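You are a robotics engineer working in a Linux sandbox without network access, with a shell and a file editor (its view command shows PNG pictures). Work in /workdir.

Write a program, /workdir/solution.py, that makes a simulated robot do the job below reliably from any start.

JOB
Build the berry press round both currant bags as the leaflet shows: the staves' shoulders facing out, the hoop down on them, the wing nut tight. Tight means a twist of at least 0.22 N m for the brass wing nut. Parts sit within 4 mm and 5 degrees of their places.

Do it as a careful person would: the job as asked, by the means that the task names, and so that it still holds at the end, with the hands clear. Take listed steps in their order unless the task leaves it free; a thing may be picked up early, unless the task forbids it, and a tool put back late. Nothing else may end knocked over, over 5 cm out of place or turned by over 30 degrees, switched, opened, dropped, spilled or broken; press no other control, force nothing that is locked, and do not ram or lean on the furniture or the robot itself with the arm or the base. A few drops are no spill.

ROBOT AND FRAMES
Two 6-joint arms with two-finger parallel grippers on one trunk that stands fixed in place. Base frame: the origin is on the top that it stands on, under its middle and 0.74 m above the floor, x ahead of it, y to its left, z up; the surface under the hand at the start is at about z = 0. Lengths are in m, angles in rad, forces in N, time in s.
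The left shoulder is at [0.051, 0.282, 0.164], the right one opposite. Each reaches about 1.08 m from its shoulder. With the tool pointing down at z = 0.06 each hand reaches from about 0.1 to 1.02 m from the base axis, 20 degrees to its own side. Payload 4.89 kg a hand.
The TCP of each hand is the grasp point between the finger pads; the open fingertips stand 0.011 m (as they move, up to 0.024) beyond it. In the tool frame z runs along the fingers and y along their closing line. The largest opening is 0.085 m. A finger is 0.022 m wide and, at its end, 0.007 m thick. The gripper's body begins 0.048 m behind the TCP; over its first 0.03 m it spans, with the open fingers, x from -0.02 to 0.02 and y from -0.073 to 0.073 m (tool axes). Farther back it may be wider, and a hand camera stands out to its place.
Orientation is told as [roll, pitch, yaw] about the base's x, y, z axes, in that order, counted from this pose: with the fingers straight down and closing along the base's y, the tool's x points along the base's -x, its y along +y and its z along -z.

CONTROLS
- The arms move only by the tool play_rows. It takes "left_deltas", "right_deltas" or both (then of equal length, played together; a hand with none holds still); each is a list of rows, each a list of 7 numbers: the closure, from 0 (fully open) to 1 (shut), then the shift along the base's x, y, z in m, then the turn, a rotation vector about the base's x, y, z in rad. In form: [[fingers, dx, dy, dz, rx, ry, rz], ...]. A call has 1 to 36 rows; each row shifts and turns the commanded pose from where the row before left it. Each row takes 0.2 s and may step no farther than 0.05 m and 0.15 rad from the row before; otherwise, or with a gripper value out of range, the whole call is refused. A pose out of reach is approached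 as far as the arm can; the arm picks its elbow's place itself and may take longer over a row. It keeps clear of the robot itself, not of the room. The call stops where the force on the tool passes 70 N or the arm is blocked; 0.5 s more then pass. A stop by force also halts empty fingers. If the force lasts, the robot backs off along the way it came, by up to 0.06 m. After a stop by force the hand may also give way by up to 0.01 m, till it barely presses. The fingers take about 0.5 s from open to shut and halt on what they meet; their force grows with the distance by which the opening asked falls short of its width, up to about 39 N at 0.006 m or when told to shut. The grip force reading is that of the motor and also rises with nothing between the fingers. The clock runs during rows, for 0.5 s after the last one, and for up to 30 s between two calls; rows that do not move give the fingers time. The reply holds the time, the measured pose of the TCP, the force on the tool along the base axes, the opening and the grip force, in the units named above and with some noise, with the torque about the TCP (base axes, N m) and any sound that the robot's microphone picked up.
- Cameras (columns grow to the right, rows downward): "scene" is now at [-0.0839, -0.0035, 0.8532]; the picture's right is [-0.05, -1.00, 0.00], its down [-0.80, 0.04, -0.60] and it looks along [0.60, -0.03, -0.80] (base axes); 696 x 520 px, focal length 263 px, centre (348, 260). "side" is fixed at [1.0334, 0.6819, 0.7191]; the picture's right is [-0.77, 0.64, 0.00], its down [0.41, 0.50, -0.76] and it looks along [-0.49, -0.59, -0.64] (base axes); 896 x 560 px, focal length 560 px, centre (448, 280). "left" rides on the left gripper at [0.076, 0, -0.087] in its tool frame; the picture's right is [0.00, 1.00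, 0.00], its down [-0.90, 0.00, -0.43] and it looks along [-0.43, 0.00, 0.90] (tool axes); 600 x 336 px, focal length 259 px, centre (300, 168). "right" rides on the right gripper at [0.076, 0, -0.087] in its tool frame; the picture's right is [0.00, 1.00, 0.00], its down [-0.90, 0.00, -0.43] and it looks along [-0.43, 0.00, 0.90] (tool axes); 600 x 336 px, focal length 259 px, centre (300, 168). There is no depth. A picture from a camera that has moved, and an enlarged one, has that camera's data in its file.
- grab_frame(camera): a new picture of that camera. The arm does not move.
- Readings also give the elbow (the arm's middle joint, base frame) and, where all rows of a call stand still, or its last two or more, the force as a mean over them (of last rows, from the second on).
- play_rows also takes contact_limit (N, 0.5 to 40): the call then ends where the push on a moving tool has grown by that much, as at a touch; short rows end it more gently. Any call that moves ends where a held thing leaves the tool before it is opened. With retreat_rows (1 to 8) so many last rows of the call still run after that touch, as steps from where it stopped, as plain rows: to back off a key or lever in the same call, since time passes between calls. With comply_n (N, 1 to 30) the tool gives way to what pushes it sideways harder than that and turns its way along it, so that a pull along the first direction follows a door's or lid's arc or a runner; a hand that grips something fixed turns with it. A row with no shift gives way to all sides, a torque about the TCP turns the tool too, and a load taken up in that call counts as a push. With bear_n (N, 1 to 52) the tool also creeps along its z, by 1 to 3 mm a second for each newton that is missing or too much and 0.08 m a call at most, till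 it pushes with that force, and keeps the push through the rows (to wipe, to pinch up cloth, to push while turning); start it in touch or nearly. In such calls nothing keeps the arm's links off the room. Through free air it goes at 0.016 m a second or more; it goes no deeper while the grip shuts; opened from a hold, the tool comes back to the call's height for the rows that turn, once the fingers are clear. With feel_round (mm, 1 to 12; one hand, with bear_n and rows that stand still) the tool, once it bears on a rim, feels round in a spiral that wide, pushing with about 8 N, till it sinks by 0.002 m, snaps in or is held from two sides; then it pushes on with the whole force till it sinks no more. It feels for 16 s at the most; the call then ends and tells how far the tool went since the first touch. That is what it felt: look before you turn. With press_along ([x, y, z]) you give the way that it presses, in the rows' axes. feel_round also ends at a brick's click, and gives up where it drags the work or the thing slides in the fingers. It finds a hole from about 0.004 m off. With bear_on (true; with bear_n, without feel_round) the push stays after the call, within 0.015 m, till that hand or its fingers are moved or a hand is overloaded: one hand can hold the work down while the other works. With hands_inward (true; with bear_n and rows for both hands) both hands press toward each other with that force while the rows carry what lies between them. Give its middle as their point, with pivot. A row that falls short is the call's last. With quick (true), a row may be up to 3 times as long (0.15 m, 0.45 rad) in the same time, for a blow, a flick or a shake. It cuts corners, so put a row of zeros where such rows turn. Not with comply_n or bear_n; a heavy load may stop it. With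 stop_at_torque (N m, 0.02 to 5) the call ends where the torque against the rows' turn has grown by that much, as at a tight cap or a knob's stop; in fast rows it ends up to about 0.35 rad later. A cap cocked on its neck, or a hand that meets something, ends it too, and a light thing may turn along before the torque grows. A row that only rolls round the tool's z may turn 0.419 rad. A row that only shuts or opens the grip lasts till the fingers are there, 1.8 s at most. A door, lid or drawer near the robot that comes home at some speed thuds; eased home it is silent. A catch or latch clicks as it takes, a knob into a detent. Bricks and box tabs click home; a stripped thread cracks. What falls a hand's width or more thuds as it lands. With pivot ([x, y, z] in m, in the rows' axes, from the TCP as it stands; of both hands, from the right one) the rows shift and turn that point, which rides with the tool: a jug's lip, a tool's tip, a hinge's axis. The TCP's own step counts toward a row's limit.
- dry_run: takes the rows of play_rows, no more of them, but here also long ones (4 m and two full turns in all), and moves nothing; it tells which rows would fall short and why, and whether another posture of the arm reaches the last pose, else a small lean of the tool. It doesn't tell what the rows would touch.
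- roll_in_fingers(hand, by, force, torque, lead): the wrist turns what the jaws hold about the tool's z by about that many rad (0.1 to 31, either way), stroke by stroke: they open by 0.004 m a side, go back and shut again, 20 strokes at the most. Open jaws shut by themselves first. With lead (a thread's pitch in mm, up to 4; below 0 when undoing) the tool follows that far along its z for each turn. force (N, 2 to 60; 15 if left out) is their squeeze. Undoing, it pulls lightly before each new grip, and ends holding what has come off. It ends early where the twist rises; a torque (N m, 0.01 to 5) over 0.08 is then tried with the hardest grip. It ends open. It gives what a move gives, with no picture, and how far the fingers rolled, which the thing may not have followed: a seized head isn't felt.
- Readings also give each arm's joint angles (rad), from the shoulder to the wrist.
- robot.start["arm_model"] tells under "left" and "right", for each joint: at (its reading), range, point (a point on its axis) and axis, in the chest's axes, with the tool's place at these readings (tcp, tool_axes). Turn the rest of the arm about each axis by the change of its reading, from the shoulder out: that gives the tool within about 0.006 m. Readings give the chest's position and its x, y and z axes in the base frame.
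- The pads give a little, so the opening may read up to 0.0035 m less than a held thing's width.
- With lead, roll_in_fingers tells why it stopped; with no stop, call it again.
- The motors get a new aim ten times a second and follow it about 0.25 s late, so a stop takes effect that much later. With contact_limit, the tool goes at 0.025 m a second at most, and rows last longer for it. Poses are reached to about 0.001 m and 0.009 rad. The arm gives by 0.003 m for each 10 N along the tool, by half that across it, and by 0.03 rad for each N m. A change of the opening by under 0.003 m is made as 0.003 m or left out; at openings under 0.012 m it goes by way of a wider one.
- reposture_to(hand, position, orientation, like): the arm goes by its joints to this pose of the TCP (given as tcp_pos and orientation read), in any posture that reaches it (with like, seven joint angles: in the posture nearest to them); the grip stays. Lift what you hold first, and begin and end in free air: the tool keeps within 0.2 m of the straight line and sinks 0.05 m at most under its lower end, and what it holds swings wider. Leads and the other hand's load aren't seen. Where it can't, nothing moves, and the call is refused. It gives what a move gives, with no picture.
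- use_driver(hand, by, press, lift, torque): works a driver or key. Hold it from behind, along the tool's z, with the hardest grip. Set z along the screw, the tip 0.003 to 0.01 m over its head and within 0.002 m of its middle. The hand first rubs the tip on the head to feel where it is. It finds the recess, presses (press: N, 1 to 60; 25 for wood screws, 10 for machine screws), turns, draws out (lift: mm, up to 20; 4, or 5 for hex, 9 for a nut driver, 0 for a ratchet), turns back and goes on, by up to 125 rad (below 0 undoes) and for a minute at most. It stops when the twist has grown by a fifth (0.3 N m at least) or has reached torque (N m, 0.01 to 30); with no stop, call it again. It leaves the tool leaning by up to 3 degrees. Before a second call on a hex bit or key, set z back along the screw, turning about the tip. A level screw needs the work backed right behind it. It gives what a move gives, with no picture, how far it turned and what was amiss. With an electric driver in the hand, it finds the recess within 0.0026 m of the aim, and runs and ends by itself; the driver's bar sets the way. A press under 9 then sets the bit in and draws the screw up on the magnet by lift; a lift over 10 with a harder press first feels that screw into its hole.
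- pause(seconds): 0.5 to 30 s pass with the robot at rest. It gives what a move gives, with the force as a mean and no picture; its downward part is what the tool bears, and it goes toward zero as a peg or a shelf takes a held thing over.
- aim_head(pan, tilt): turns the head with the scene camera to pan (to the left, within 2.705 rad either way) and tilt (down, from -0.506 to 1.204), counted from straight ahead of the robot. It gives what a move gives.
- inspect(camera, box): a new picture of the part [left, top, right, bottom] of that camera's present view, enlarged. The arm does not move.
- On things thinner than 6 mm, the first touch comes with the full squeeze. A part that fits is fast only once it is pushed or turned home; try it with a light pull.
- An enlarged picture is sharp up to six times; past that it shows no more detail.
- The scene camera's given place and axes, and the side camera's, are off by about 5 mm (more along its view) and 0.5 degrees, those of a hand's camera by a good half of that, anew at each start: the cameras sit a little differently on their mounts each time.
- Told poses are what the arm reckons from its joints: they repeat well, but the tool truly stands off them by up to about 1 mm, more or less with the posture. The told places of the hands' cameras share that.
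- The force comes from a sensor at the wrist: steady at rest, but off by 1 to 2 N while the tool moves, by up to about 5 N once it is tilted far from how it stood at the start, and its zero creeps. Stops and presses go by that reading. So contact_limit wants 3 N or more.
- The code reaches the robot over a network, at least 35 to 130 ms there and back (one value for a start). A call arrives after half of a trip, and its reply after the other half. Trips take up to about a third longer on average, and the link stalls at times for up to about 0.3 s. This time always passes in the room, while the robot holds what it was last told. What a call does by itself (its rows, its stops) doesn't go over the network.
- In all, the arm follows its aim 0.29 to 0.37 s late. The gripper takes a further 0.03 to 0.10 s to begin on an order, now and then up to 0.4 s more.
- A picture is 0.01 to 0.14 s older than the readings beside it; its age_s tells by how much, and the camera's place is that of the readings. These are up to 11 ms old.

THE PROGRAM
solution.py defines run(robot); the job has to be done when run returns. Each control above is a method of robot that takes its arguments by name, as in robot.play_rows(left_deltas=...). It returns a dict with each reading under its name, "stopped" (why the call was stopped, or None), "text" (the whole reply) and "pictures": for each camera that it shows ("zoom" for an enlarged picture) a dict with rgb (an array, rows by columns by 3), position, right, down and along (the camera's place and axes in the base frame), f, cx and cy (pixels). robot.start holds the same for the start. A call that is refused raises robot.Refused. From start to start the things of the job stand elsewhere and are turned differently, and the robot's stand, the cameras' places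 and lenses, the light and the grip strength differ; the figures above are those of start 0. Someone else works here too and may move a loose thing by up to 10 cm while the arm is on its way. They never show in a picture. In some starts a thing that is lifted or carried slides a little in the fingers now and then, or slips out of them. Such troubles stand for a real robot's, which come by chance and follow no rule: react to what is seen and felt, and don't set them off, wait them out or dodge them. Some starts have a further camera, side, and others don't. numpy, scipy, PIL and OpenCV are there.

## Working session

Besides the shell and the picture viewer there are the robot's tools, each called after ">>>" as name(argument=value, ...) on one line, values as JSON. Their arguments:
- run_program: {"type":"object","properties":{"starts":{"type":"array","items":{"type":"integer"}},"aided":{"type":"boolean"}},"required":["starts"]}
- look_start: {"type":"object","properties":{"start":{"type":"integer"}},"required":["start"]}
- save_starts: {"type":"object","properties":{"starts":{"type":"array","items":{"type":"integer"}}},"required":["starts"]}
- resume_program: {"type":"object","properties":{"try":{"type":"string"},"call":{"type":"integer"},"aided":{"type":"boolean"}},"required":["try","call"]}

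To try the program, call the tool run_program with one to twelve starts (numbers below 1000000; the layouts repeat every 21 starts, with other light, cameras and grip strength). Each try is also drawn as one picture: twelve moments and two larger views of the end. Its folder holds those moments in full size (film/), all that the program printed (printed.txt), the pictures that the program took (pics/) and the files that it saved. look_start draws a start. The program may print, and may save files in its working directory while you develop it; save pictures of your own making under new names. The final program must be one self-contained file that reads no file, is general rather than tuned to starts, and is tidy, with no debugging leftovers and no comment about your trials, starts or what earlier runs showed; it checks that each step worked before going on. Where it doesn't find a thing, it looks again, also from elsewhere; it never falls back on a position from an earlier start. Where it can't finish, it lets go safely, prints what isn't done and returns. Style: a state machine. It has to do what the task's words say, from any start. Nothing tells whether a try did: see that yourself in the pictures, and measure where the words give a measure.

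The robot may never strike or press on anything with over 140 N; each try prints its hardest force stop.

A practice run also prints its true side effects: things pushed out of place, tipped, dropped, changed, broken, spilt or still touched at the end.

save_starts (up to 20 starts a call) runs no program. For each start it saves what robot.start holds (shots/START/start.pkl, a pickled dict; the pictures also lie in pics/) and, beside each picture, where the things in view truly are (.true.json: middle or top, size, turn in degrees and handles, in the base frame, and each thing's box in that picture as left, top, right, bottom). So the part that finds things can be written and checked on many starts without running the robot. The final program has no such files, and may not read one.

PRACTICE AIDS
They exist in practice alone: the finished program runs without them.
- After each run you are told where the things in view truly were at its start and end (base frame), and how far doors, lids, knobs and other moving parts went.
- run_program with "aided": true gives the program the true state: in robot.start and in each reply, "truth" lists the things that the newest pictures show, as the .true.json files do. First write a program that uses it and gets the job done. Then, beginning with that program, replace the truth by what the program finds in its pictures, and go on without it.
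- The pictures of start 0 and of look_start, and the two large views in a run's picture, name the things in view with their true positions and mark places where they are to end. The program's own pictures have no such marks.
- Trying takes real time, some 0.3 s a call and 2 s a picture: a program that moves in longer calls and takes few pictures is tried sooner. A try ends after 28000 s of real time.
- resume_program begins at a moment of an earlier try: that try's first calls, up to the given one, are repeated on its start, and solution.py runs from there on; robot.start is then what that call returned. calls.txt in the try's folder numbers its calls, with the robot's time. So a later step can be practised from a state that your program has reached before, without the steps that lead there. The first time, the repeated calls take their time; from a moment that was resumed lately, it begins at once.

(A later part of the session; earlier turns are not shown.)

```bash
cd /workdir; cat src/10_geometry.py src/20_parts.py
```

```text
"""Builds the berry press round its two currant bags.

The hand cameras find each part by its colour and fit a model of its edges to the pictures.
A planner picks grasps and paths that keep the hand clear of everything known. A state machine
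takes the parts in the leaflet's order and looks at each one before it goes on.
"""
import functools
import itertools

import cv2
import numpy as np
from scipy import ndimage
from scipy.spatial import ConvexHull, cKDTree
from scipy.spatial.transform import Rotation

MM = 1e-3
DEG = np.pi / 180
X_AXIS, Y_AXIS, UP = np.eye(3)


# ---------------------------------------------------------------- poses

def turn(vector):
    return cv2.Rodrigues(np.asarray(vector, float))[0]


def turn_vector(matrix):
    return Rotation.from_matrix(matrix).as_rotvec()


def rot_x(angle):
    return turn([angle, 0, 0])


def rot_y(angle):
    return turn([0, angle, 0])


def rot_z(angle):
    return turn([0, 0, angle])


def pose(position=(0, 0, 0), axes=np.eye(3)):
    result = np.eye(4)
    result[:3, :3] = axes
    result[:3, 3] = position
    return result


def inverse(frame):
    return pose(-frame[:3, :3].T @ frame[:3, 3], frame[:3, :3].T)


def carry(frame, points):
    return np.asarray(points) @ frame[:3, :3].T + frame[:3, 3]


def shifted(frame, shift):
    return pose(frame[:3, 3] + shift, frame[:3, :3])


def apart(first, second):
    """Distance and angle between two poses."""
    cosine = (np.trace(first[:3, :3].T @ second[:3, :3]) - 1) / 2
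    return np.linalg.norm(first[:3, 3] - second[:3, 3]), np.arccos(np.clip(cosine, -1, 1))


def between(start, end, share):
    spin = turn_vector(end[:3, :3] @ start[:3, :3].T)
    return pose(start[:3, 3] + share * (end[:3, 3] - start[:3, 3]), turn(share * spin) @ start[:3, :3])


def unit(vectors):
    return vectors / np.maximum(np.linalg.norm(vectors, axis=-1, keepdims=True), 1e-12)


def wrap(angle):
    return (angle + np.pi) % (2 * np.pi) - np.pi


def heading(vector):
    return np.arctan2(vector[1], vector[0])


def tilt_of(frame):
    return np.arccos(np.clip(frame[2, 2], -1, 1))


def levelling(direction, goal=UP):
    """The least turn that takes a direction to the goal."""
    axis = np.cross(direction, goal)
    angle = np.arctan2(np.linalg.norm(axis), direction @ goal)
    return turn(unit(axis) * angle) if np.linalg.norm(axis) > 1e-9 else rot_x(angle)


# ---------------------------------------------------------------- shapes (outlines in mm)

def circle(radius, corners=32, phase=0.0):
    angles = phase + np.arange(corners) * 2 * np.pi / corners
    return radius * np.column_stack([np.cos(angles), np.sin(angles)])


def rectangle(x0, x1, y0, y1):
    return np.array([[x0, y0], [x1, y0], [x1, y1], [x0, y1]], float)


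def half_round(radius, flat, corners):
    angles = np.linspace(np.arcsin(flat / radius), np.pi - np.arcsin(flat / radius), corners)
    return radius * np.column_stack([np.cos(angles), np.sin(angles)])


def layer(outline, z):
    return np.column_stack([outline, np.full(len(outline), z)])


def prism(outline, z0, z1):
    return np.vstack([layer(outline, z0), layer(outline, z1)])


def box(x0, x1, y0, y1, z0, z1):
    return prism(rectangle(x0, x1, y0, y1), z0, z1)


def slab(profile, y0, y1):
    """An outline in x and z, drawn out along y."""
    return prism(np.array(profile, float), y0, y1)[:, [0, 2, 1]]


def turned(points, angle):
    return points @ rot_z(angle).T


class Solid:
    """A convex body: its corners, its face planes and its edges with the two faces of each."""

    def __init__(self, corners):
        self.corners = np.asarray(corners, float)
        hull = ConvexHull(self.corners)
        same = np.abs(hull.equations[:, None] - hull.equations[None]).max(2) < 1e-6
        face = same.argmax(1)
        self.planes = hull.equations[np.unique(face)]
        self.triangles = self.corners[hull.simplices]
        self.edges = [(*np.delete(hull.simplices[i], k), hull.equations[i, :3], hull.equations[j, :3])
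                      for i, row in enumerate(hull.neighbors) for k, j in enumerate(row)
                      if i < j and face[i] != face[j]]
        self.middle = self.corners.mean(0)
        self.radius = np.linalg.norm(self.corners - self.middle, axis=1).max()

    def distance(self, points):
        return (points @ self.planes[:, :3].T + self.planes[:, 3]).max(-1)

    def hides(self, eye, points):
        """Which of the sight lines from the eye to the points pass through the body."""
        rays = points - eye
        reach = np.clip(rays @ (self.middle - eye) / (rays * rays).sum(1), 0, 1)
        hidden = np.linalg.norm(eye + reach[:, None] * rays - self.middle, axis=1) < self.radius
        if hidden.any():
            height = self.planes[:, :3] @ eye + self.planes[:, 3]
            rate = rays[hidden] @ self.planes[:, :3].T
            crossing = -height / np.where(np.abs(rate) < 1e-12, 1e-12, rate)
            enter = np.where(rate <= -1e-12, crossing, 0).max(1)
            leave = np.where(rate > -1e-12, crossing, 1).min(1)
            hidden[hidden] = np.maximum(enter, 0) < np.minimum(leave, 1)
        return hidden

    def surface(self, spacing):
        points = []
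        for a, b, c in self.triangles:
            a, b, c = min([(a, b, c), (b, c, a), (c, a, b)], key=lambda t: np.linalg.norm(t[1] - t[2]))
            rows = int(max(np.linalg.norm(b - a), np.linalg.norm(c - a)) / spacing) + 2
            for share in np.linspace(0, 1, rows):
                count = int(share * np.linalg.norm(c - b) / spacing) + 2
                points.append(np.linspace(a + share * (b - a), a + share * (c - a), count))
        return np.vstack(points)


def thinned(points, spacing):
    return points[np.sort(np.unique(np.round(points / spacing).astype(int), axis=0, return_index=True)[1])]


class Shape:
    """A rigid thing made of convex bodies, with points along the edges that a camera can see.

    `bodies` show their edges, `plain` bodies only take up room, and `rims` are further closed
    edges on faces that look up.
    """

    def __init__(self, bodies, rims=(), plain=(), spacing=2.5, skin=3.0):
        self.solids = [Solid(np.asarray(body) * MM) for body in (*bodies, *plain)]
        self.vertices = np.vstack([*bodies, *rims]) * MM
        self.corners = np.vstack([solid.corners for solid in self.solids])
        edges, first = [], 0
        for solid in self.solids[:len(bodies)]:
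            edges += [(first + a, first + b, one, other) for a, b, one, other in solid.edges]
            first += len(solid.corners)
        for rim in rims:
            edges += [(first + k, first + (k + 1) % len(rim), UP, UP) for k in range(len(rim))]
            first += len(rim)
        self._sample(edges, spacing * MM)
        self.middle = (self.corners.min(0) + self.corners.max(0)) / 2
        self.radius = np.linalg.norm(self.corners - self.middle, axis=1).max()
        surface = np.vstack([solid.surface(0.7 * skin * MM) for solid in self.solids])
        self.skin = thinned(np.vstack([self.corners, surface]), skin * MM)

    def _sample(self, edges, spacing):
        rows = []
        for a, b, one, other in edges:
            count = max(1, round(np.linalg.norm(self.vertices[b] - self.vertices[a]) / spacing))
            rows += [(a, b, (k + 0.5) / count, *one, *other) for k in range(count)]
        rows = np.array(rows)
        ends, share, one, other = rows[:, :2].astype(int), rows[:, 2:3], rows[:, 3:6], rows[:, 6:9]
        start, end = self.vertices[ends[:, 0]], self.vertices[ends[:, 1]]
        points = start + share * (end - start)
        bend = (one * other).sum(1, keepdims=True)
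        along_one, along_other = unit(bend * one - other), unit(bend * other - one)
        covered_one = self.distance(points + 0.1 * MM * one + 0.2 * MM * along_one) < 0
        covered_other = self.distance(points + 0.1 * MM * other + 0.2 * MM * along_other) < 0
        inner = self.distance(points + 0.2 * MM * (one + other)) < 0
        keep = ~(covered_one | covered_other) | (inner & (covered_one != covered_other))
        lift = np.where(covered_one[:, None], other - one, np.where(covered_other[:, None], one - other, one + other))
        self.points, self.tangents = points[keep], unit(end - start)[keep]
        self.one, self.other, self.lift = one[keep], other[keep], unit(lift)[keep]
        self.rounded = ((bend[:, 0] > np.cos(24 * DEG)) & (bend[:, 0] < 1 - 1e-9))[keep]

    def distance(self, points):
        return np.min([solid.distance(points) for solid in self.solids], axis=0)

    def hides(self, eye, points):
        hidden = np.zeros(len(points), bool)
        for solid in self.solids:
            hidden |= solid.hides(eye, points)
        return hidden

    def seen_from(self, eye):
        """The indices of the edge points that show from the eye (in the shape's own frame)."""
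        sight = unit(eye - self.points)
        one, other = (self.one * sight).sum(1), (self.other * sight).sum(1)
        shows = np.where(self.rounded, one * other < 0, np.maximum(one, other) > 0.03)
        shows &= np.abs((self.tangents * sight).sum(1)) < 0.985
        index = np.flatnonzero(shows)
        return index[~self.hides(eye, self.points[index] + 0.3 * MM * self.lift[index])]


class Group:
    """Several (shape, pose) whose edges are fitted as one."""

    def __init__(self, members):
        self.members, self.middle = members, members[0][0].middle
        self.points = np.vstack([carry(frame, shape.points) for shape, frame in members])
        self.tangents = np.vstack([shape.tangents @ frame[:3, :3].T for shape, frame in members])
        self.offsets = np.cumsum([0] + [len(shape.points) for shape, _ in members])

    def seen_from(self, eye):
        return np.concatenate([offset + shape.seen_from(carry(inverse(frame), eye))
                               for offset, (shape, frame) in zip(self.offsets, self.members)])


# ---------------------------------------------------------------- the parts (mm, each on its own foot)

def decagon(apothem):
    return circle(apothem / np.cos(18 * DEG), 10, 18 * DEG)


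def ring(inner, outer, z0, z1, pieces):
    ends = [(circle(inner, pieces)[[k - 1, k]], circle(outer, pieces)[[k - 1, k]]) for k in range(pieces)]
    return [prism(np.vstack(pair), z0, z1) for pair in ends]


SPINDLE = np.vstack([prism(circle(7, 16), 41, 195), layer(circle(5, 16), 197)])
SPOUT = box(-12, 12, -128, -107, 28, 40.4)
BASE = Shape(
    [SPINDLE],
    rims=[layer(circle(108, 64), 40.4), layer(circle(104, 64), 40.4), layer(decagon(80.4), 46.4), layer(decagon(53.9), 46.4),
          *(turned(layer(rectangle(57.7, 76.2, -15.2, 15.2), 46.4), k * 36 * DEG) for k in range(10))],
    plain=[prism(circle(108), 0, 40.4), prism(decagon(80.4), 31, 46.4), SPOUT], skin=12)
RIB_AND_SPOUT = Shape([box(-53, 53, -5, 5, 31, 41), SPOUT], plain=[SPINDLE], skin=12)

STAVE = Shape([np.vstack([layer(rectangle(-7, 7, -13, 13), 0), box(-9, 9, -15, 15, 2, 74)]),
               np.vstack([box(-9, 3, -15, 15, 74, 91), layer(rectangle(-7.3, 0.2, -14, 14), 96)])], spacing=2)
BAG = Shape([np.vstack([layer(half_round(48.4, 7.8, 11), 0), prism(half_round(50.9, 7.2, 11), 12, 54),
                        layer(half_round(49.5, 8.35, 11), 67)])], plain=[prism(half_round(44, 13, 11), 60, 69)], skin=4)
BOARD = Shape([prism(half_round(55.8, 8, 15), 0, 11.9), box(-39.7, 39.7, 21.1, 34.8, 11.9, 27.7)])
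BLOCK = Shape([box(-44.8, 44.8, -11.8, 11.8, 0, 23.8)])
PLATE = Shape([box(-42.7, 42.7, -17.8, 17.8, 0, 6), prism(circle(16, 20), 6, 18)], rims=[layer(circle(7.5, 16), 18)], spacing=2)
WING = slab([(13, 3.5), (30.2, 6.8), (43.6, 16.8), (43.6, 27.4), (36.4, 32), (13, 20.6)], -3.2, 3.2)
NUT = Shape([prism(circle(16, 20), 0, 22), WING, turned(WING, np.pi)], rims=[layer(circle(7.3, 16), 22)], spacing=2)
EAR = box(74.5, 96.4, -7, 7, 1.2, 14.8)
HOOP = Shape([*ring(72.3, 75.3, 0, 16, 32), EAR, turned(EAR, np.pi)], spacing=4)

LEAFLET = Shape([slab([(0, 0), (-143, 267.5), (-145, 266.5), (-2, 0)], -210, 210), box(-195, -2, -210, 210, 0, 1.5)],
                spacing=8, skin=8)
BEHIND = Shape([box(-200, -175, -900, 900, 100, 280), box(-90, -40, -20, 20, 100, 850)], spacing=500, skin=15)
MAT = box(-135, 135, -145, 145, 0, 8)
RACK = Shape([MAT, *(box(x - 2.8, x + 2.8, -135, 135, 8, 20) for x in (-123, -97.3, -57.7, -32.2))], spacing=6, skin=20)
TRAY = Shape([MAT, *(turned(box(60, 82, -5, 5, 8, 16), k * np.pi / 2) + [-52, -62, 0] for k in range(4))], spacing=6, skin=20)


# ---------------------------------------------------------------- the hand (mm, in the tool's frame)

WIDEST = 85.3 * MM


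def fingertip(width):
    """How far the fingertips stand beyond the TCP at an opening (m)."""
    return np.sqrt(0.0571 ** 2 - (width / 2 - 0.0049) ** 2) - 0.032


@functools.lru_cache(maxsize=None)
def fingers(width_mm):
    gap, tip = width_mm / 2, fingertip(width_mm * MM) / MM
    elbow = [(58 + width_mm / 6, -62 - width_mm / 4), (58 + width_mm / 6, -76 - width_mm / 4)]
    across = [(11, [(gap, tip), (gap + 7, tip), (gap + 7, tip - 37.5), (gap, tip - 37.5)]),
              (7.5, [(gap + 7, tip - 6.5), (gap + 14, tip - 6.5), (gap + 14, tip - 40), (gap + 7, tip - 40)]),
              (14, [(gap + 3, tip - 37), (gap + 32, tip - 37), *elbow, (gap + 3, tip - 52)]),
              (19.5, [(gap + 2, tip - 38), (gap + 14, tip - 38), (20, -84), (6, -84)])]
    bodies = [slab(profile, -half, half)[:, [1, 0, 2]] for half, profile in across]
    return Shape([*bodies, *(body * [1, -1, 1] for body in bodies)], spacing=50, skin=4)


PALM = Shape([np.vstack([layer(rectangle(-20, 20, -22, 22), -48), box(-33, 33, -43, 43, -101, -78)]),
              prism(circle(40, 12), -165, -101), box(-57, -30, -20, 20, -123, -82),
              box(64, 99, -14, 14, -117, -81), box(30, 90, -14, 14, -140, -108)], spacing=50, skin=9)
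PADS = pose([0, 0, 0.012])
LENS = np.array([0.076, 0.0, -0.087])
SIGHT = unit(np.array([-0.431, 0.0, 0.902]))
```

```bash
cd /workdir; cat src/30_fit.py src/40_arm.py
```

```text
# ---------------------------------------------------------------- pictures and edge fits

CONTRAST = np.vstack([np.full(3, 1 / 3), np.sqrt(2) * (np.eye(3) - 1 / 3)]).astype(np.float32)


class View:
    """A picture with its camera's place. `hand` lists the (shape, pose) of the fingers in it."""

    def __init__(self, picture, mount=np.eye(4), hand=()):
        self.rgb = np.ascontiguousarray(picture["rgb"])
        axes = np.column_stack([picture["right"], picture["down"], picture["along"]])
        self.told = pose(picture["position"], Rotation.from_matrix(axes).as_matrix())
        self.camera = self.told @ mount
        self.f = picture["f"]
        self.centre = np.array([picture["cx"], picture["cy"]]) - 0.5
        self.size = np.array(self.rgb.shape[1::-1])
        self.hand = list(hand)
        self._blurred, self._responses = {}, {}

    @property
    def eye(self):
        return self.camera[:3, 3]

    def local(self, points):
        return (points - self.eye) @ self.camera[:3, :3]

    def project(self, points):
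        local = self.local(points)
        return self.centre + self.f * local[..., :2] / np.maximum(local[..., 2:], 1e-3)

    def rays(self, pixels):
        flat = (np.asarray(pixels, float) - self.centre) / self.f
        return np.concatenate([flat, np.ones_like(flat[..., :1])], -1) @ self.camera[:3, :3].T

    def on_level(self, pixels, z):
        rays = self.rays(pixels)
        return self.eye + rays * ((z - self.eye[2]) / np.minimum(rays[..., 2:], -1e-6))

    def holds(self, pixels, border=0):
        return ((pixels >= border) & (pixels <= self.size - 1 - border)).all(-1)

    def tones(self, step):
        """The picture on a scale that gives dark and bright edges like weight."""
        if step not in self._blurred:
            image = np.log(self.rgb.astype(np.float32) + 40)
            self._blurred[step] = cv2.GaussianBlur(image, (0, 0), 0.7 * step)
        return self._blurred[step]

    def responses(self, spread):
        """For eight edge directions: how well an edge near each pixel runs that way (0 to 255)."""
        if spread not in self._responses:
            step = 1 if spread < 4 else 2
            slopes = [cv2.Sobel(self.tones(step), cv2.CV_32F, *order, scale=step / 8) for order in ((1, 0), (0, 1))]
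            across, down = (cv2.transform(slope, CONTRAST) for slope in slopes)
            xx, xy, yy = (np.einsum("ijk,ijk->ij", a, b) for a, b in ((across, across), (across, down), (down, down)))
            along = [np.sqrt(np.abs(xx * c * c + xy * (2 * c * s) + yy * s * s)) for c, s in circle(1, 16)[:8].tolist()]
            disc = cv2.getStructuringElement(cv2.MORPH_ELLIPSE, (2 * spread + 1,) * 2)
            clear = [np.maximum(along[k] - 1.5 * along[k - 4], 0) for k in range(8)]
            self._responses[spread] = np.stack([cv2.dilate((255 * c / (c + 0.02)).astype(np.uint8), disc) for c in clear])
        return self._responses[spread]

    def unhidden(self, points, others=()):
        free = np.ones(len(points), bool)
        rays = unit(points - self.eye)
        for shape, frame in (*self.hand, *others):
            middle = carry(frame, shape.middle) - self.eye
            near = np.flatnonzero(free & (middle @ middle - (rays @ middle) ** 2 < shape.radius ** 2))
            if len(near):
                back = inverse(frame)
                free[near] = ~shape.hides(carry(back, self.eye), carry(back, points[near] - 1.5 * MM * rays[near]))
        return free


def sample(image, pixels):
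    pixels = pixels.astype(np.float32)
    return cv2.remap(image, pixels[..., 0], pixels[..., 1], cv2.INTER_LINEAR, borderMode=cv2.BORDER_REPLICATE)


class Edges:
    """The edge points of a posed shape in one view, each matched to a step in the picture."""

    FULL = 0.035

    def __init__(self, view, shape, frame, others=()):
        index = shape.seen_from(carry(inverse(frame), view.eye))
        points = carry(frame, shape.points[index])
        keep = view.holds(view.project(points), 3)
        keep[keep] = view.unhidden(points[keep], others)
        self.view, self.index, self.own = view, index[keep], shape.points[index[keep]]
        self.tangents = shape.tangents[self.index]

    def _project(self, frame):
        points = carry(frame, self.own)
        pixels = self.view.project(points)
        along = self.view.project(points + MM * self.tangents @ frame[:3, :3].T) - pixels
        self.scale = self.view.local(points)[:, 2] / self.view.f
        self.share = np.clip(np.linalg.norm(along, axis=1) * self.scale / MM, 0, 1)
        self.normal = unit(along)[:, ::-1] * [1, -1]
        return points, pixels, unit(along)

    def sweep(self, frame, shifts, slack, most=120):
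        """The summed edge response for each of many shifts of the pose, and the most it could be."""
        points = self._project(frame)[0]
        every = len(points) // most + 1
        maps = self.view.responses(int(np.clip(round(slack / np.median(self.scale)), 0, 6)))
        way = np.round(heading(self.normal[::every].T) * 8 / np.pi).astype(int) % 8
        pixels = np.clip(self.view.project(points[::every] + shifts[:, None]) + 0.5, 0, self.view.size - 1).astype(int)
        share = self.share[::every] * every
        return maps[way, pixels[..., 1], pixels[..., 0]] @ share / 255, share.sum()

    def match(self, frame, reach):
        """Looks for each point's step within `reach` (m) across its edge."""
        view, (_, pixels, along) = self.view, self._project(frame)
        span = max(reach / np.median(self.scale), 1.5)
        step = 1 if span < 12 else 2 if span < 24 else 3
        offsets = step * np.arange(-int(span / step) - 3, int(span / step) + 4)
        line = pixels[:, None] + offsets[:, None] * self.normal[:, None]
        profile = sum(sample(view.tones(step), line + k * step * along[:, None]) for k in (-1.5, 0, 1.5)) / 3
        slope = np.linalg.norm((profile[:, 2:] - profile[:, :-2]) @ CONTRAST.T, axis=2) / 2
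        before, peak, after = slope[:, :-2], slope[:, 1:-1], slope[:, 2:]
        worth = (peak >= before) * (peak > after) * peak / (peak + self.FULL)
        worth *= np.exp(-0.7 * (offsets[2:-2] / span) ** 2)
        best = np.arange(len(pixels)), worth.argmax(1)
        between = (before[best] - after[best]) / np.minimum(2 * (before[best] - 2 * peak[best] + after[best]), -1e-9)
        self.found = pixels + (offsets[2:-2][best[1]] + step * np.clip(between, -0.5, 0.5))[:, None] * self.normal
        self.strength = np.clip(peak[best] / self.FULL, 0, 1) * (worth[best] > 0)

    def misses(self, frame):
        """How far each point lies from its step (m), and how that changes as the point moves."""
        view, points = self.view, carry(frame, self.own)
        local = view.local(points)
        miss = ((view.project(points) - self.found) * self.normal).sum(1) * self.scale
        inward = -(self.normal * local[:, :2]).sum(1) / local[:, 2]
        return points, miss, np.column_stack([self.normal, inward]) @ view.camera[:3, :3].T

    def weights(self, miss, reach):
        limit = np.maximum(reach, 1.5 * self.scale)
        return self.share * self.strength ** 2 * np.clip(1 - (miss / limit) ** 2, 0, 1) ** 2

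    def agreement(self, frame):
        miss = self.misses(frame)[1]
        return self.strength * np.exp(-0.5 * (miss / np.maximum(0.5 * MM, 0.8 * self.scale)) ** 2)


def nudged(frame, middle, step):
    """The pose after a small shift and a small turn about `middle`."""
    change = turn(step[3:])
    return pose(middle + step[:3] + change @ (frame[:3, 3] - middle), change @ frame[:3, :3])


def visible_edges(views, shape, frame, others):
    edges = [Edges(view, shape, frame, others) for view in views]
    return [each for each in edges if len(each.own) > 5]


def edge_score(views, shape, frame, others=()):
    """The share of the shape's visible edges that the pictures bear out."""
    edges = visible_edges(views, shape, frame, others)
    for each in edges:
        each.match(frame, 1.2 * MM)
    return sum(each.share @ each.agreement(frame) for each in edges) / (sum(each.share.sum() for each in edges) + 10)


def square_grid(reach, step, axes=np.eye(3)):
    ticks = step * np.arange(-round(reach / step), round(reach / step) + 1)
    return np.array(list(itertools.product(ticks, ticks))) @ axes[:, :2].T


def slide(views, shape, frame, shifts, slack, others=()):
    """Tries the pose at each shift. Gives the best one's score and pose."""
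    total, most = np.zeros(len(shifts)), 10.0
    for edges in visible_edges(views, shape, frame, others):
        response, share = edges.sweep(frame, shifts, slack)
        total, most = total + response, most + share
    return total.max() / most, shifted(frame, shifts[total.argmax()])


LOOSE = np.array([20 * MM] * 3 + [20 * DEG] * 3)
FLAT = np.array([20 * MM, 20 * MM, 0.05 * MM, 0.05 * DEG, 0.05 * DEG, 20 * DEG])


def fit(views, shape, frame, others=(), reaches=(4, 2.5, 1.5, 1, 1), give=LOOSE, axes=np.eye(3)):
    """Draws the pose onto the pictures' edges. `give` tells how far it may stray, along `axes`."""
    start, start_middle = frame, carry(frame, shape.middle)
    prior = np.kron(np.eye(2), axes.T) / np.asarray(give)[:, None]
    looked_from, edges = None, []
    for reach in np.array(reaches) * MM:
        if looked_from is None or apart(frame, looked_from)[0] > 2 * MM or apart(frame, looked_from)[1] > 2 * DEG:
            looked_from, edges = frame, visible_edges(views, shape, frame, others)
        if not edges:
            break
        for each in edges:
            each.match(frame, reach)
        for _ in range(2):
            middle = carry(frame, shape.middle)
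            strayed = np.concatenate([middle - start_middle, turn_vector(frame[:3, :3] @ start[:3, :3].T)])
            normal, right = prior.T @ prior, -prior.T @ prior @ strayed
            for each in edges:
                points, miss, rate = each.misses(frame)
                rows = np.hstack([rate, np.cross(points - middle, rate)])
                weight = each.weights(miss, 1.3 * reach) / np.maximum(reach, each.scale) ** 2
                normal += rows.T @ (rows * weight[:, None])
                right -= rows.T @ (miss * weight)
            frame = nudged(frame, middle, np.linalg.solve(normal, right))
    return frame


def calibrate(views, shape, frame, others=()):
    """Fits the pose of a shape that stands level together with the error of the camera's mount."""
    prior = 1 / np.concatenate([FLAT, [3 * MM] * 3, [0.4 * DEG] * 3]) ** 2
    mount = np.eye(4)
    for view in views:
        view.camera = view.told
    for coarse, reach in ((18, 2), (6, 1.5), (0, 1.5), (0, 1), (0, 1)):
        edges = visible_edges(views, shape, frame, others)
        for each in edges:
            shifts = square_grid(coarse * MM, MM, each.view.camera[:3, :3])
            each.match(slide([each.view], shape, frame, shifts, 0.7 * MM, others)[1] if coarse else frame, reach * MM)
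        for _ in range(3):
            normal, right = np.diag(prior), np.zeros(12)
            right[6:] = -prior[6:] * np.concatenate([mount[:3, 3], turn_vector(mount[:3, :3])])
            for each in edges:
                points, miss, rate = each.misses(frame)
                own_rate = rate @ each.view.camera[:3, :3]
                rows = np.hstack([rate, np.cross(points - frame[:3, 3], rate),
                                  -own_rate, -np.cross(each.view.local(points), own_rate)])
                weight = each.weights(miss, 1.5 * (reach + coarse) * MM) / (2 * MM) ** 2
                normal += rows.T @ (rows * weight[:, None])
                right -= rows.T @ (miss * weight)
            step = np.linalg.solve(normal, right)
            frame = nudged(frame, frame[:3, 3], step[:6] * [1, 1, 0, 0, 0, 1])
            mount = mount @ pose(step[6:9], turn(step[9:]))
            for view in views:
                view.camera = view.told @ mount
    return frame, mount


# ---------------------------------------------------------------- the arms

DOWN = np.diag([-1.0, 1.0, -1.0])
ROLL_LIMIT = 2.98
UNKNOWN_MOUNT = np.eye(4)
PICTURE = np.array([600, 336])
BALLS = np.array([0.065, 0.068] + [0.057] * 11 + [0.055] * 8 + [0.065] * 4 + [0.06, 0.1, 0.075])
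UPPER_ARM, LINKS = slice(0, 13), slice(0, -3)


def wrist_of(side, tcp, along):
    """The wrist's place from the shoulder, the axes of the arm's plane, and the line of zero roll."""
    wrist = tcp - 0.242 * along - [0.06, 0.42 * side, 0.164]
    swing = np.arctan2(wrist[..., 1], wrist[..., 0])
    swing = swing + side * np.arcsin(np.minimum(0.134 / np.linalg.norm(wrist[..., :2], axis=-1), 1))
    out = np.stack([np.cos(swing), np.sin(swing), 0 * swing], -1)
    across = np.cross(UP, out)
    return wrist, out, across, unit(np.cross(along, across))


def roll_of(side, frames):
    along, back = frames[..., :3, 2], -frames[..., :3, 0]
    zero = wrist_of(side, frames[..., :3, 3], along)[3]
    return np.arctan2((np.cross(zero, along) * back).sum(-1), (zero * back).sum(-1))


def rolled(side, tcp, along, roll):
    zero = wrist_of(side, tcp, along)[3]
    x_axis = -np.cos(roll) * zero - np.sin(roll) * np.cross(zero, along)
    return pose(tcp, np.column_stack([x_axis, np.cross(along, x_axis), along]))


def posture(side, frames):
    """Whether the arm reaches each of the tool's poses, and the middles of the balls that fill its links."""
    along = frames[:, :3, 2]
    wrist, out, across, zero = wrist_of(side, frames[:, :3, 3], along)
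    knuckle = wrist - 0.1 * zero
    ahead, high = (knuckle * out).sum(1), knuckle[:, 2]
    bend = np.arccos(np.clip((ahead ** 2 + high ** 2 - 0.425 ** 2 - 0.392 ** 2) / (2 * 0.425 * 0.392), -1, 1))
    lean = np.arctan2(ahead, high) - np.arctan2(0.392 * np.sin(bend), 0.425 + 0.392 * np.cos(bend))
    pitch = lean + bend - np.arctan2(-zero[:, 2], (zero * out).sum(1))
    reaches = (bend > 0.4) & (bend < 2.76) & (np.abs(lean) < 1.5) & (pitch > -0.3) & (pitch < 3.4) & (ahead > 0.02)
    reaches &= (np.abs((along * across).sum(1)) < 0.88) & (np.abs(roll_of(side, frames)) < ROLL_LIMIT)
    elbow = 0.425 * (np.sin(lean)[:, None] * out + np.cos(lean)[:, None] * UP)
    offset = -side * 0.134 * across
    balls = [[0.8 * offset, 1.12 * offset], np.linspace(1.03 * offset, elbow + 1.03 * offset, 12)[1:],
             np.linspace(elbow, knuckle - offset, 8), [knuckle - offset / 2, knuckle, (knuckle + wrist) / 2, wrist],
             [wrist + 0.07 * along, wrist + 0.14 * along, wrist + 0.21 * along]]
    return reaches, np.concatenate(balls).transpose(1, 0, 2) + [0.06, 0.42 * side, 0.164]


def glide(side, start, end, speed=0.22, spin=0.65):
    """One pose a row from `start` to `end`, eased at both ends. Long turns keep the roll in range."""
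    length, angle = apart(start, end)
    rolls = roll_of(side, np.array([start, end]))
    by_roll = angle > 0.5 or abs(rolls[1] - rolls[0]) > np.pi
    if by_roll:
        angle = max(angle, abs(rolls[1] - rolls[0]))
    cruise = max(length / speed, angle / spin) / 0.2
    for slower in 1.1 ** np.arange(25):
        count = int(np.ceil(cruise * slower)) + 2
        pace = np.minimum(np.minimum(np.arange(count), np.arange(count)[::-1]) + 0.8, 2.2)
        poses = []
        for share in np.cumsum(pace) / pace.sum():
            tcp = start[:3, 3] + share * (end[:3, 3] - start[:3, 3])
            if by_roll:
                along = unit(start[:3, 2] + share * (end[:3, 2] - start[:3, 2]))
                poses.append(rolled(side, tcp, along, rolls[0] + share * (rolls[1] - rolls[0])))
            else:
                poses.append(between(start, end, share))
        if all(apart(a, b)[1] < 0.148 for a, b in zip([start, *poses], poses)):
            break
    return poses


def looking(eye, target, swing=0.0):
    """The tool's pose that sets its camera at `eye`, aimed at `target`, with the fingers toward `swing`."""
    axes = levelling(-UP, unit(np.subtract(target, eye))) @ rot_z(swing) @ rot_y(np.arctan2(-SIGHT[0], SIGHT[2])) @ DOWN
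    return pose(eye - axes @ LENS, axes)


class Arm:
    """One arm with its gripper and its camera."""

    def __init__(self, robot, name):
        self.robot, self.name, self.side = robot, name, 1 if name == "left" else -1
        self.closure, self.mount, self.other = 0.0, UNKNOWN_MOUNT, None
        self.parking, self.waiting = pose([0.34, 0.56 * self.side, 0.48], DOWN), pose([0.40, 0.26 * self.side, 0.42], DOWN)
        self.focal = robot.start["pictures"][name]["f"]
        self.read(robot.start)

    def read(self, reply):
        axes = Rotation.from_euler("xyz", reply[self.name + "_orientation"]).as_matrix() @ DOWN
        self.pose = pose(reply[self.name + "_tcp_pos"], axes)
        self.force = np.array(reply[self.name + "_force"])
        self.torque = np.array(reply[self.name + "_wrist_torque"])
        self.width = reply[self.name + "_grip_width"]
        self.squeeze = reply[self.name + "_gripper_force"]
        self.reply = reply

    def follow(self, poses, **options):
        """Plays one row for each pose. Gives the reason if the robot stopped early."""
        aim = self.pose
        for first_row in range(0, len(poses), 36):
            rows = []
            for goal in poses[first_row:first_row + 36]:
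                shift = np.round(goal[:3, 3] - aim[:3, 3], 4)
                spin = np.round(turn_vector(goal[:3, :3] @ aim[:3, :3].T), 4)
                rows.append([self.closure, *shift.tolist(), *spin.tolist()])
                aim = pose(aim[:3, 3] + shift, turn(spin) @ aim[:3, :3])
            if self.play(rows, **options):
                return self.reply["stopped"]
        return None

    def play(self, rows, **options):
        self.read(self.robot.play_rows(**{self.name + "_deltas": rows}, **options))
        note("   ", self.name, len(rows), options, "at", self.pose[:3, 3] / MM, "roll", self.roll, "F", self.force, "T", self.torque, "w", self.width / MM, self.reply["stopped"], level=2)  # dev
        return self.reply["stopped"]

    @property
    def roll(self):
        return roll_of(self.side, self.pose)

    def roll_to(self, roll, step, **options):
        """Turns the tool about its own z, by `step` a row at the most."""
        angle = self.roll - roll
        count = min(int(abs(angle) / step) + 1, 36)
        spin = np.round(self.pose[:3, 2] * np.clip(angle / count, -step, step), 4)
        return self.play([[self.closure, 0, 0, 0, *spin.tolist()]] * count, **options)

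    def move(self, end, speed=0.22, **options):
        return self.follow([*glide(self.side, self.pose, end, speed), end], **options)

    def creep(self, end, step, limit):
        """Moves in short rows till it is there or touches something. Gives the reason if it stopped."""
        length, angle = apart(self.pose, end)
        count = int(max(length / step, angle / (3 * DEG))) + 1
        return self.follow([between(self.pose, end, (k + 1) / count) for k in range(count)], contact_limit=limit)

    def set_width(self, width):
        self.closure = float(np.clip(1 - width / WIDEST, 0, 1))
        return self.follow([self.pose] * 3)

    def hand(self):
        return [(fingers(round(min(self.width, WIDEST) / MM)), self.pose)]

    def picture(self, window=None):
        """The camera's whole picture, or an enlarged window (left, top, right, bottom) of it."""
        if window is None:
            return self.robot.grab_frame(camera=self.name)["pictures"][self.name]
        return self.robot.inspect(camera=self.name, box=[int(v) for v in window])["pictures"]["zoom"]

    def view(self, window=None):
        return View(self.picture(window), self.mount, self.hand())

    def close_view(self, shape, frame):
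        """A view that is enlarged round a posed shape."""
        camera = self.pose @ pose(LENS, np.column_stack([Y_AXIS, np.cross(SIGHT, Y_AXIS), SIGHT])) @ self.mount
        local = carry(inverse(camera) @ frame, shape.corners)
        pixels = np.clip(PICTURE / 2 + self.focal * local[:, :2] / np.maximum(local[:, 2:], 0.02), 0, PICTURE)
        low, high = pixels.min(0), pixels.max(0)
        size = PICTURE / 12 * np.clip(np.ceil(12 * ((high - low + 36) / PICTURE).max()), 4, 12)
        corner = np.clip(np.round((low + high - size) / 2), 0, PICTURE - size)
        return self.view(None if size[0] == PICTURE[0] else [*corner, *(corner + size)])

    def wide_view(self):
        """The part of the picture above the fingers, at more than twice the detail."""
        tiles = [[self.picture((u, v, u + 250, v + 140)) for u in (50, 300)] for v in (0, 140)]
        whole = np.vstack([np.hstack([tile["rgb"] for tile in row]) for row in tiles])
        return View(dict(tiles[0][0], rgb=whole), self.mount, self.hand())
```

```bash
cd /workdir; cat src/45_room.py src/50_find.py
```

```text
# ---------------------------------------------------------------- what stands in the hand's way

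CORNER, CELLS = np.array([0.0, -0.85]), np.array([850, 1700])
MARGINS = np.array([1, 2, 3.5, 6, 10]) * MM
TRAVEL_MARGIN, TRAVEL_FLOOR, BOLD = 20 * MM, 120 * MM, 2 * MM


class Thing:
    """A shape at a known pose. `soft` tells how much more than others it may be brushed."""

    def __init__(self, shape, frame, soft=1):
        self.shape, self.frame, self.soft = shape, frame, soft
        self._drawn_at, self._patches = None, {}

    @property
    def middle(self):
        return carry(self.frame, self.shape.middle)

    def patches(self, margin):
        """The heights of its bodies, grown by the margin, each with its window in the height map."""
        if self._drawn_at is not self.frame:
            self._drawn_at, self._patches = self.frame, {}
        if margin not in self._patches:
            self._patches[margin] = [self._patch(solid, margin) for solid in self.shape.solids]
        return self._patches[margin]

    def _patch(self, solid, margin):
        corners = carry(self.frame, solid.corners)
        low, high = (np.clip((end[:2] - CORNER) / MM, 0, CELLS).astype(int)
                     for end in (corners.min(0) - margin, corners.max(0) + margin + MM))
        x, y = (CORNER[k] + MM * (np.arange(low[k], high[k], dtype=np.float32) + 0.5) for k in (0, 1))
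        top = np.full((len(x), len(y)), corners[:, 2].max() + margin, np.float32)
        bottom = np.full_like(top, -1)
        for nx, ny, nz, offset in solid.planes @ inverse(self.frame):
            height = (margin - offset - nx * x[:, None] - ny * y) / (nz if abs(nz) > 1e-6 else 1e-6)
            np.minimum(top, height, out=top) if nz > -1e-6 else np.maximum(bottom, height, out=bottom)
        return np.s_[low[0]:high[0], low[1]:high[1]], np.where(top >= bottom, top, 0)


class Ground:
    """The table and some things on it, as height maps. What is clear of them stays so on the way up.

    `give` takes that much off the things, for moves that go by touch where no way is quite clear.
    """

    def __init__(self, things, give=0.0):
        self.things, self.give, self._maps, self._tree = list(things), give, {}, None

    def heights(self, points, margin=0.0):
        if margin not in self._maps:
            heights = self._maps[margin] = np.full(CELLS, margin, np.float32)
            for thing in self.things:
                for window, patch in thing.patches(margin - self.give * thing.soft):
                    np.maximum(heights[window], patch, out=heights[window])
        cells = np.clip((points[..., :2] - CORNER) / MM, 0, CELLS - 1).astype(int)
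        return self._maps[margin][cells[..., 0], cells[..., 1]]

    def depth(self, points, margin):
        """How far each set of points would have to rise to keep the margin."""
        return (self.heights(points, margin) - points[..., 2]).max(-1)

    def clearance(self, points):
        """The widest of the standard margins that each set of points keeps, or 0."""
        kept, open_sets = np.zeros(len(points)), np.arange(len(points))
        for margin in MARGINS:
            open_sets = open_sets[self.depth(points[open_sets], margin) <= 0]
            kept[open_sets] = margin
        return kept

    def distance(self, points):
        if self._tree is None:
            self._tree = cKDTree(np.vstack([carry(thing.frame, thing.shape.skin) for thing in self.things]))
        return np.minimum(self._tree.query(points, distance_upper_bound=0.12)[0] + 3 * self.give, points[..., 2])


def spread(frames, points):
    """The points as each of the frames carries them."""
    return points @ frames[:, :3, :3].transpose(0, 2, 1) + frames[:, None, :3, 3]


def hand_points(width):
    return np.vstack([fingers(round(min(width, WIDEST) / MM)).skin, PALM.skin])


def arm_room(arm, frames, ground, other_tool):
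    """For each tool pose, the room left between the links and the things, the hand and the other arm; -1 out of reach."""
    reaches, balls = posture(arm.side, frames)
    things = ground.distance(balls[:, LINKS]) - BALLS[LINKS]
    own = np.linalg.norm(spread(frames, PALM.corners)[:, :, None] - balls[:, None, UPPER_ARM], axis=3) - BALLS[UPPER_ARM]
    other = np.linalg.norm(balls[:, :, None] - posture(-arm.side, other_tool[None])[1][0], axis=3) - BALLS[:, None] - BALLS
    room = np.min([things.min(1), own.min((1, 2)) - 0.02, other.min((1, 2)) - 0.02], axis=0)
    return np.where(reaches, room, -1)


def route(arm, ground, start, end, points):
    """Row by row from start to end: straight if that is clear, else up, across and down. None if no way is."""
    def at_least(frame, level):
        return shifted(frame, UP * max(level - frame[2, 3], 0))

    def lowest_level(stops):
        frames = np.array([frame for a, b in zip(stops, stops[1:]) for frame in glide(arm.side, a, b, 0.08, 0.4)])
        depth = ground.depth(spread(frames, points[::3]), TRAVEL_MARGIN)
        if np.linalg.norm((end - start)[:2, 3]) > 0.08:
            depth = np.maximum(depth, TRAVEL_FLOOR - spread(frames, points[::3])[..., 2].min(1))
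        return (frames[:, 2, 3] + depth)[depth > 0].max(initial=0)

    def clear(frames):
        room = arm_room(arm, np.array([start, *frames]), ground, arm.other.pose)
        tight = np.minimum(np.maximum.accumulate(room), 0) - 4 * MM
        return room[-1] > -2 * MM and (room > tight).all() and (room[6:] > -1).all()

    middle = (start[:3, 3] + end[:3, 3]) / 2
    detours = [[]] + [[rolled(arm.side, np.array([x, y, middle[2]]), -UP, roll_of(arm.side, end))]
                      for y in (middle[1], start[1, 3], end[1, 3]) for x in (0.45, 0.55)]
    for extra, detour in itertools.product((0, 0.08, 0.16), detours):
        level = lowest_level([start, *detour, end])
        if extra:
            level = max(level, min(start[2, 3], end[2, 3])) + extra
        stops = [start, *(at_least(frame, level) for frame in (start, *detour, end)), end]
        legs = [glide(arm.side, a, b) for a, b in zip(stops, stops[1:]) if sum(apart(a, b)) > 1e-5]
        frames = [frame for leg in legs for frame in leg] + [end, end]
        if clear(frames):
            return frames
    return None


# ---------------------------------------------------------------- finding the parts

VOXEL = 4 * MM
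FOUND = 0.5


def ramp(value, low, high):
    return np.clip((value - low) / (high - low), 0, 1)


def colours(view):
    """For each material, how much each pixel looks like it. The table's wood is the reference."""
    logs = cv2.GaussianBlur(np.log(view.rgb.astype(np.float32) + 5), (0, 0), 1.3)
    red, green, blue = logs.transpose(2, 0, 1)
    tones = np.stack([logs.mean(2), red - blue, 2 * green - red - blue])
    spots = view.on_level(np.indices(view.size).T[::4, ::4], 0)
    few = tones[:, ::4, ::4]
    wood = (few[1] > 0.3) & (few[2] > -0.3) & (spots[..., 0] < 0.68) & (np.abs(spots[..., 1]) < 0.66)
    light, warm, green = tones - np.median(few[:, wood | ~wood.any()], axis=1)[:, None, None]
    yellow = green - 0.16 * warm - 0.06 * light
    plain = (wood & (np.abs(yellow[::4, ::4]) < 0.06)).astype(np.float32)
    around, weight = (cv2.GaussianBlur(image, (0, 0), 20) for image in (plain * yellow[::4, ::4], plain))
    yellow -= cv2.resize(np.minimum(around / (weight + 0.05), 0.01), tuple(view.size))
    return {"oak": ramp(yellow, 0.025, 0.06) * ramp(warm, -0.3, -0.15) * ramp(green, 0.3, 0.2),
            "beech": ramp(yellow, 0.04, 0.08) * ramp(warm, -0.55, -0.45) * ramp(green, 0.3, 0.2),
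            "walnut": ramp(green + 0.1 * light, -0.06, -0.12) * ramp(green, -0.45, -0.3) * ramp(warm, -0.6, -0.45),
            "muslin": ramp(warm, -0.9, -0.75) * ramp(warm, -0.25, -0.35) * ramp(light, -0.5, -0.1),
            "iron": ramp(warm, -0.95, -0.8) * ramp(warm, -0.3, -0.45) * ramp(green, 0.03, -0.02) * ramp(light, 0.2, -0.1),
            "brass": ramp(green, 0.15, 0.3) * ramp(warm, -0.4, -0.2)}


def outline(view, items):
    """The pixels that the posed shapes cover."""
    mask = np.zeros(view.rgb.shape[:2], np.uint8)
    for shape, frame in items:
        for solid in shape.solids:
            corners = carry(frame, solid.corners)
            if view.local(corners)[:, 2].min() > 5 * MM:
                cv2.fillConvexPoly(mask, cv2.convexHull(np.round(view.project(corners)).astype(np.int32)), 1)
    return cv2.dilate(mask, np.ones((5, 5), np.uint8)) > 0


class Kind:
    """One kind of part. `rests` are the ways it can lie, the usual ones first; `twins` are turns that leave it the same."""

    def __init__(self, name, shape, colour, count, usual, unusual=(), twins=(), tilts=(), step=10):
        self.name, self.shape, self.colour, self.count = name, shape, colour, count
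        self.usual, self.rests, self.twins = list(usual), [*usual, *unusual], [np.eye(3), *twins]
        self.tilts, self.step = tilts, step
        draw = np.random.default_rng(0).uniform
        cloud = draw(shape.corners.min(0) - 10 * MM, shape.corners.max(0) + 10 * MM, (20000, 3))
        depth = shape.distance(cloud)
        self.inside, self.around = cloud[depth < -0.7 * MM][:90], cloud[(depth > 4 * MM) & (depth < 9 * MM)][:150]

    def attitudes(self, wide):
        leans = [turn(angle * DEG * axis) for angle in (self.tilts if not wide else (15, 30, 45))
                 for axis in layer(circle(1, 8 if wide else 4), 0)]
        return [rot_z(yaw * DEG) @ lean @ rest for rest in (self.rests if wide else self.usual)
                for lean in (np.eye(3), *leans) for yaw in range(0, 360, 15 if wide else self.step)]


HALF_TURN = rot_z(np.pi)
UPRIGHT = np.eye(3)
ON_SIDES = [rot_y(np.pi / 2), rot_y(-np.pi / 2), rot_x(np.pi / 2), rot_x(-np.pi / 2)]
KINDS = {kind.name: kind for kind in (
    Kind("bag", BAG, "muslin", 2, [UPRIGHT], [*ON_SIDES, rot_x(np.pi)], tilts=(11, 21)),
    Kind("stave", STAVE, "oak", 10, [UPRIGHT, *ON_SIDES]),
    Kind("hoop", HOOP, "iron", 1, [UPRIGHT], twins=[HALF_TURN], step=6),
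    Kind("board", BOARD, "beech", 2, [UPRIGHT], [rot_x(np.pi / 2), rot_x(np.pi)], tilts=(11, 21)),
    Kind("block", BLOCK, "walnut", 2, [UPRIGHT], [rot_y(np.pi / 2)], twins=[HALF_TURN], tilts=(11, 21)),
    Kind("plate", PLATE, "iron", 1, [UPRIGHT], [rot_x(np.pi / 2), rot_x(np.pi)], twins=[HALF_TURN], tilts=(11, 21)),
    Kind("nut", NUT, "brass", 1, [UPRIGHT], [rot_x(np.pi / 2), rot_x(np.pi)], twins=[HALF_TURN]))}


class Part(Thing):
    def __init__(self, kind, frame):
        super().__init__(kind.shape, frame)
        self.kind = kind
        self.placings, self.parked, self.failed_grasps = 0, False, []


def items(things):
    return [(thing.shape, thing.frame) for thing in things]


def nearby(things, point, reach):
    return [thing for thing in things if np.linalg.norm(thing.middle - point) < thing.shape.radius + reach]


def polish(views, kind, frame, others):
    """Fits the pose and those that look nearly the same. Gives the best score and pose."""
    def fitted(guess):
        result = fit(views, kind.shape, guess, others)
        return edge_score(views, kind.shape, result, others), result

    best = fitted(frame)
    if kind.name == "stave":
        middle, lengthwise = pose(kind.shape.middle), np.outer(np.arange(-24, 25, 1.5) * MM, best[1][:3, 2])
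        flips = [best[1] @ middle @ pose(axes=flip) @ inverse(middle) for flip in (UPRIGHT, HALF_TURN, rot_x(np.pi), rot_y(np.pi))]
        best = max([best, *(fitted(slide(views, kind.shape, flip, lengthwise, MM, others)[1]) for flip in flips)], key=first)
    return best


def first(pair):
    return pair[0]


def locate(views, shape, frame, reach, turns, step=4 * MM):
    """Finds a large thing that stands level within `reach` of a pose, at one of the turns (degrees)."""
    for shifts, angles, slack in ((square_grid(reach, step), turns, 0.8 * step),
                                  (square_grid(2 * step, step / 3), np.arange(-3, 3.1, 0.75), step / 4)):
        frame = max((slide(views, shape, frame @ pose(axes=rot_z(angle * DEG)), shifts, slack) for angle in angles), key=first)[1]
    frame = fit(views, shape, frame, reaches=(2, 1.5, 1), give=FLAT)
    return edge_score(views, shape, frame), frame


class Search:
    """Looks for parts in a box of space that several views show."""

    def __init__(self, views, low, high):
        self.views, self.low = views, np.array(low)
        self.size = np.ceil((np.array(high) - low) / VOXEL).astype(int)
        self.colours = [colours(view) for view in views]
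        points = (self.low + VOXEL * np.indices(self.size).reshape(3, -1).T).astype(np.float32)
        self.pixels = []
        for view in views:
            pixels = np.round(view.project(points)).astype(np.int32)
            self.pixels.append(np.where(view.holds(pixels), pixels[:, 1] * view.size[0] + pixels[:, 0], -1))

    def evidence(self, colour, known):
        """For each voxel, the share of the views that show the colour there and can't explain it."""
        alike = {"oak", "beech"} if colour in ("oak", "beech") else {colour}
        same = [thing for thing in known if thing.shape is LEAFLET or isinstance(thing, Part) and thing.kind.colour in alike]
        total, count = 0.0, 0.5
        for view, maps, pixels in zip(self.views, self.colours, self.pixels):
            weight = np.where(outline(view, items(thing for thing in known if isinstance(thing, Part))), maps[colour], 1)
            weight[outline(view, view.hand + items(same))] = 0
            total = total + np.append(weight * maps[colour], np.float32(0))[pixels]
            count = count + np.append(weight, np.float32(0))[pixels]
        return ((total / count) ** 2).reshape(self.size)

    def guesses(self, kind, evidence, spot, floors, wide):
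        """The poses near a spot that fill the evidence best, with their lowest points at one of the floors."""
        pad = int(2 * kind.shape.radius / VOXEL) + 8
        local = np.pad(evidence, pad)[spot[0]:spot[0] + 2 * pad + 1, spot[1]:spot[1] + 2 * pad + 1]
        strides = np.array([local.shape[1] * local.shape[2], local.shape[2], 1])
        local, reach = local.ravel(), 0.8 * kind.shape.radius
        shifts = np.round(square_grid(reach, VOXEL) / VOXEL).astype(int)
        shifts = shifts[np.linalg.norm(shifts, axis=1) * VOXEL <= reach]
        shifts = np.vstack([shifts + [0, 0, floor] for floor in np.unique(np.round(floors / VOXEL).astype(int))])
        cells = (shifts + pad) @ strides
        ranked = []
        for axes in kind.attitudes(wide):
            lowest = (kind.shape.corners @ axes[2]).min()
            frame = pose(-axes @ kind.shape.middle * [1, 1, 0] - UP * lowest, axes)
            inside, around = (carry(frame, points) for points in (kind.inside, kind.around))
            inside, around = (np.round((points - self.low * UP) / VOXEL).astype(int) @ strides
                              for points in (inside, around[around[:, 2] > 0]))
            rough = np.argsort(-local[cells[:, None] + inside[:12]].sum(1))[:150]
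            worth = local[cells[rough, None] + inside].mean(1) - local[cells[rough, None] + around].mean(1)
            where = (self.low + VOXEL * np.array([*spot, 0])) * [1, 1, 0] + VOXEL * shifts[rough[worth.argmax()]]
            ranked.append((worth.max(), shifted(frame, where)))
        return sorted(ranked, key=first, reverse=True)

    def match(self, kind, guesses, known):
        """The guess that the pictures' edges bear out best, with its score."""
        others = items(nearby([thing for thing in known if isinstance(thing, Part)], guesses[0][1][:3, 3], 0.15))
        shifts = np.vstack([square_grid(6 * MM, 2 * MM) + [0, 0, z * MM] for z in (-8, -4, 0, 4)])
        slid = sorted((slide(self.views, kind.shape, frame, shifts, 1.2 * MM, others) for _, frame in guesses[:40]),
                      key=first, reverse=True)
        fits = [fit(self.views, kind.shape, frame, others, reaches=(3, 2, 1.5)) for _, frame in slid[:6]]
        best = max(fits, key=lambda frame: edge_score(self.views, kind.shape, frame, others))
        return polish(self.views, kind, best, others)

    def find(self, kind, count, known, wide=False):
        """Up to `count` parts of a kind that aren't known yet."""
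        rows, columns = np.indices(self.size[:2])
        found, tried = [], (self.low[0] + VOXEL * rows > 0.69) | (np.abs(self.low[1] + VOXEL * columns) > 0.68)
        for _ in range(count + 6):
            evidence = self.evidence(kind.colour, known + found)
            blobs = (ndimage.gaussian_filter(evidence, 1.2) - ndimage.uniform_filter(evidence, (25, 25, 3))).max(2)
            if kind.colour == "muslin" and not wide:
                blobs[ndimage.binary_dilation(ndimage.minimum_filter(evidence.max(2), 22) > 0.3, iterations=24)] = 0
            spot = np.unravel_index(np.where(tried, 0, blobs).argmax(), blobs.shape)
            floors = np.array([0, 8, 16]) * MM
            if wide:
                under = Ground(known).heights(self.low + VOXEL * np.array([*spot, 0]) + square_grid(0.02, 0.01))
                floors = np.append(floors, np.minimum(under, self.low[2] + VOXEL * self.size[2] - 0.04))
            guesses = self.guesses(kind, evidence, spot, floors, wide)
            score, frame = self.match(kind, guesses, known + found) if guesses[0][0] > 0.08 else (0, None)
            note('      search', kind.name, wide, blobs[spot], guesses[0][0], score, level=2)  # dev
            if score > FOUND and not overlaps(Part(kind, frame), known + found):
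                found.append(Part(kind, frame))
                if len(found) == count:
                    break
            else:
                tried |= np.hypot(rows - spot[0], columns - spot[1]) * VOXEL < 0.6 * kind.shape.radius
        return found

    def cloth(self, known):
        """The largest white heap that is no bag, or None."""
        tall = [thing for thing in known if carry(thing.frame, thing.shape.corners)[:, 2].max() > 0.045]
        solid = self.evidence("muslin", tall)[..., :int((0.1 - self.low[2]) / VOXEL)] > 0.6
        labels, count = ndimage.label(ndimage.binary_opening(solid, np.ones((4, 4, 2))))
        sizes = np.bincount(labels.ravel())[1:]
        if not count or sizes.max() < 3000:
            return None
        points = self.low + VOXEL * np.argwhere(labels == sizes.argmax() + 1)
        points = np.vstack([points, points * [1, 1, 0] - 0.03 * UP]) / MM
        return Thing(Shape([points[ConvexHull(points).vertices]], spacing=200, skin=15), np.eye(4), soft=8)


def overlaps(part, things):
    """Whether a part would sink into the table or into another thing."""
    points = carry(part.frame, part.kind.inside)
    sunk = points[:, 2] < 0
    for thing in nearby(things, part.middle, part.shape.radius):
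        if isinstance(thing, Part):
            sunk |= thing.shape.distance(carry(inverse(thing.frame), points)) < 0
    return sunk.mean() > 0.15
```

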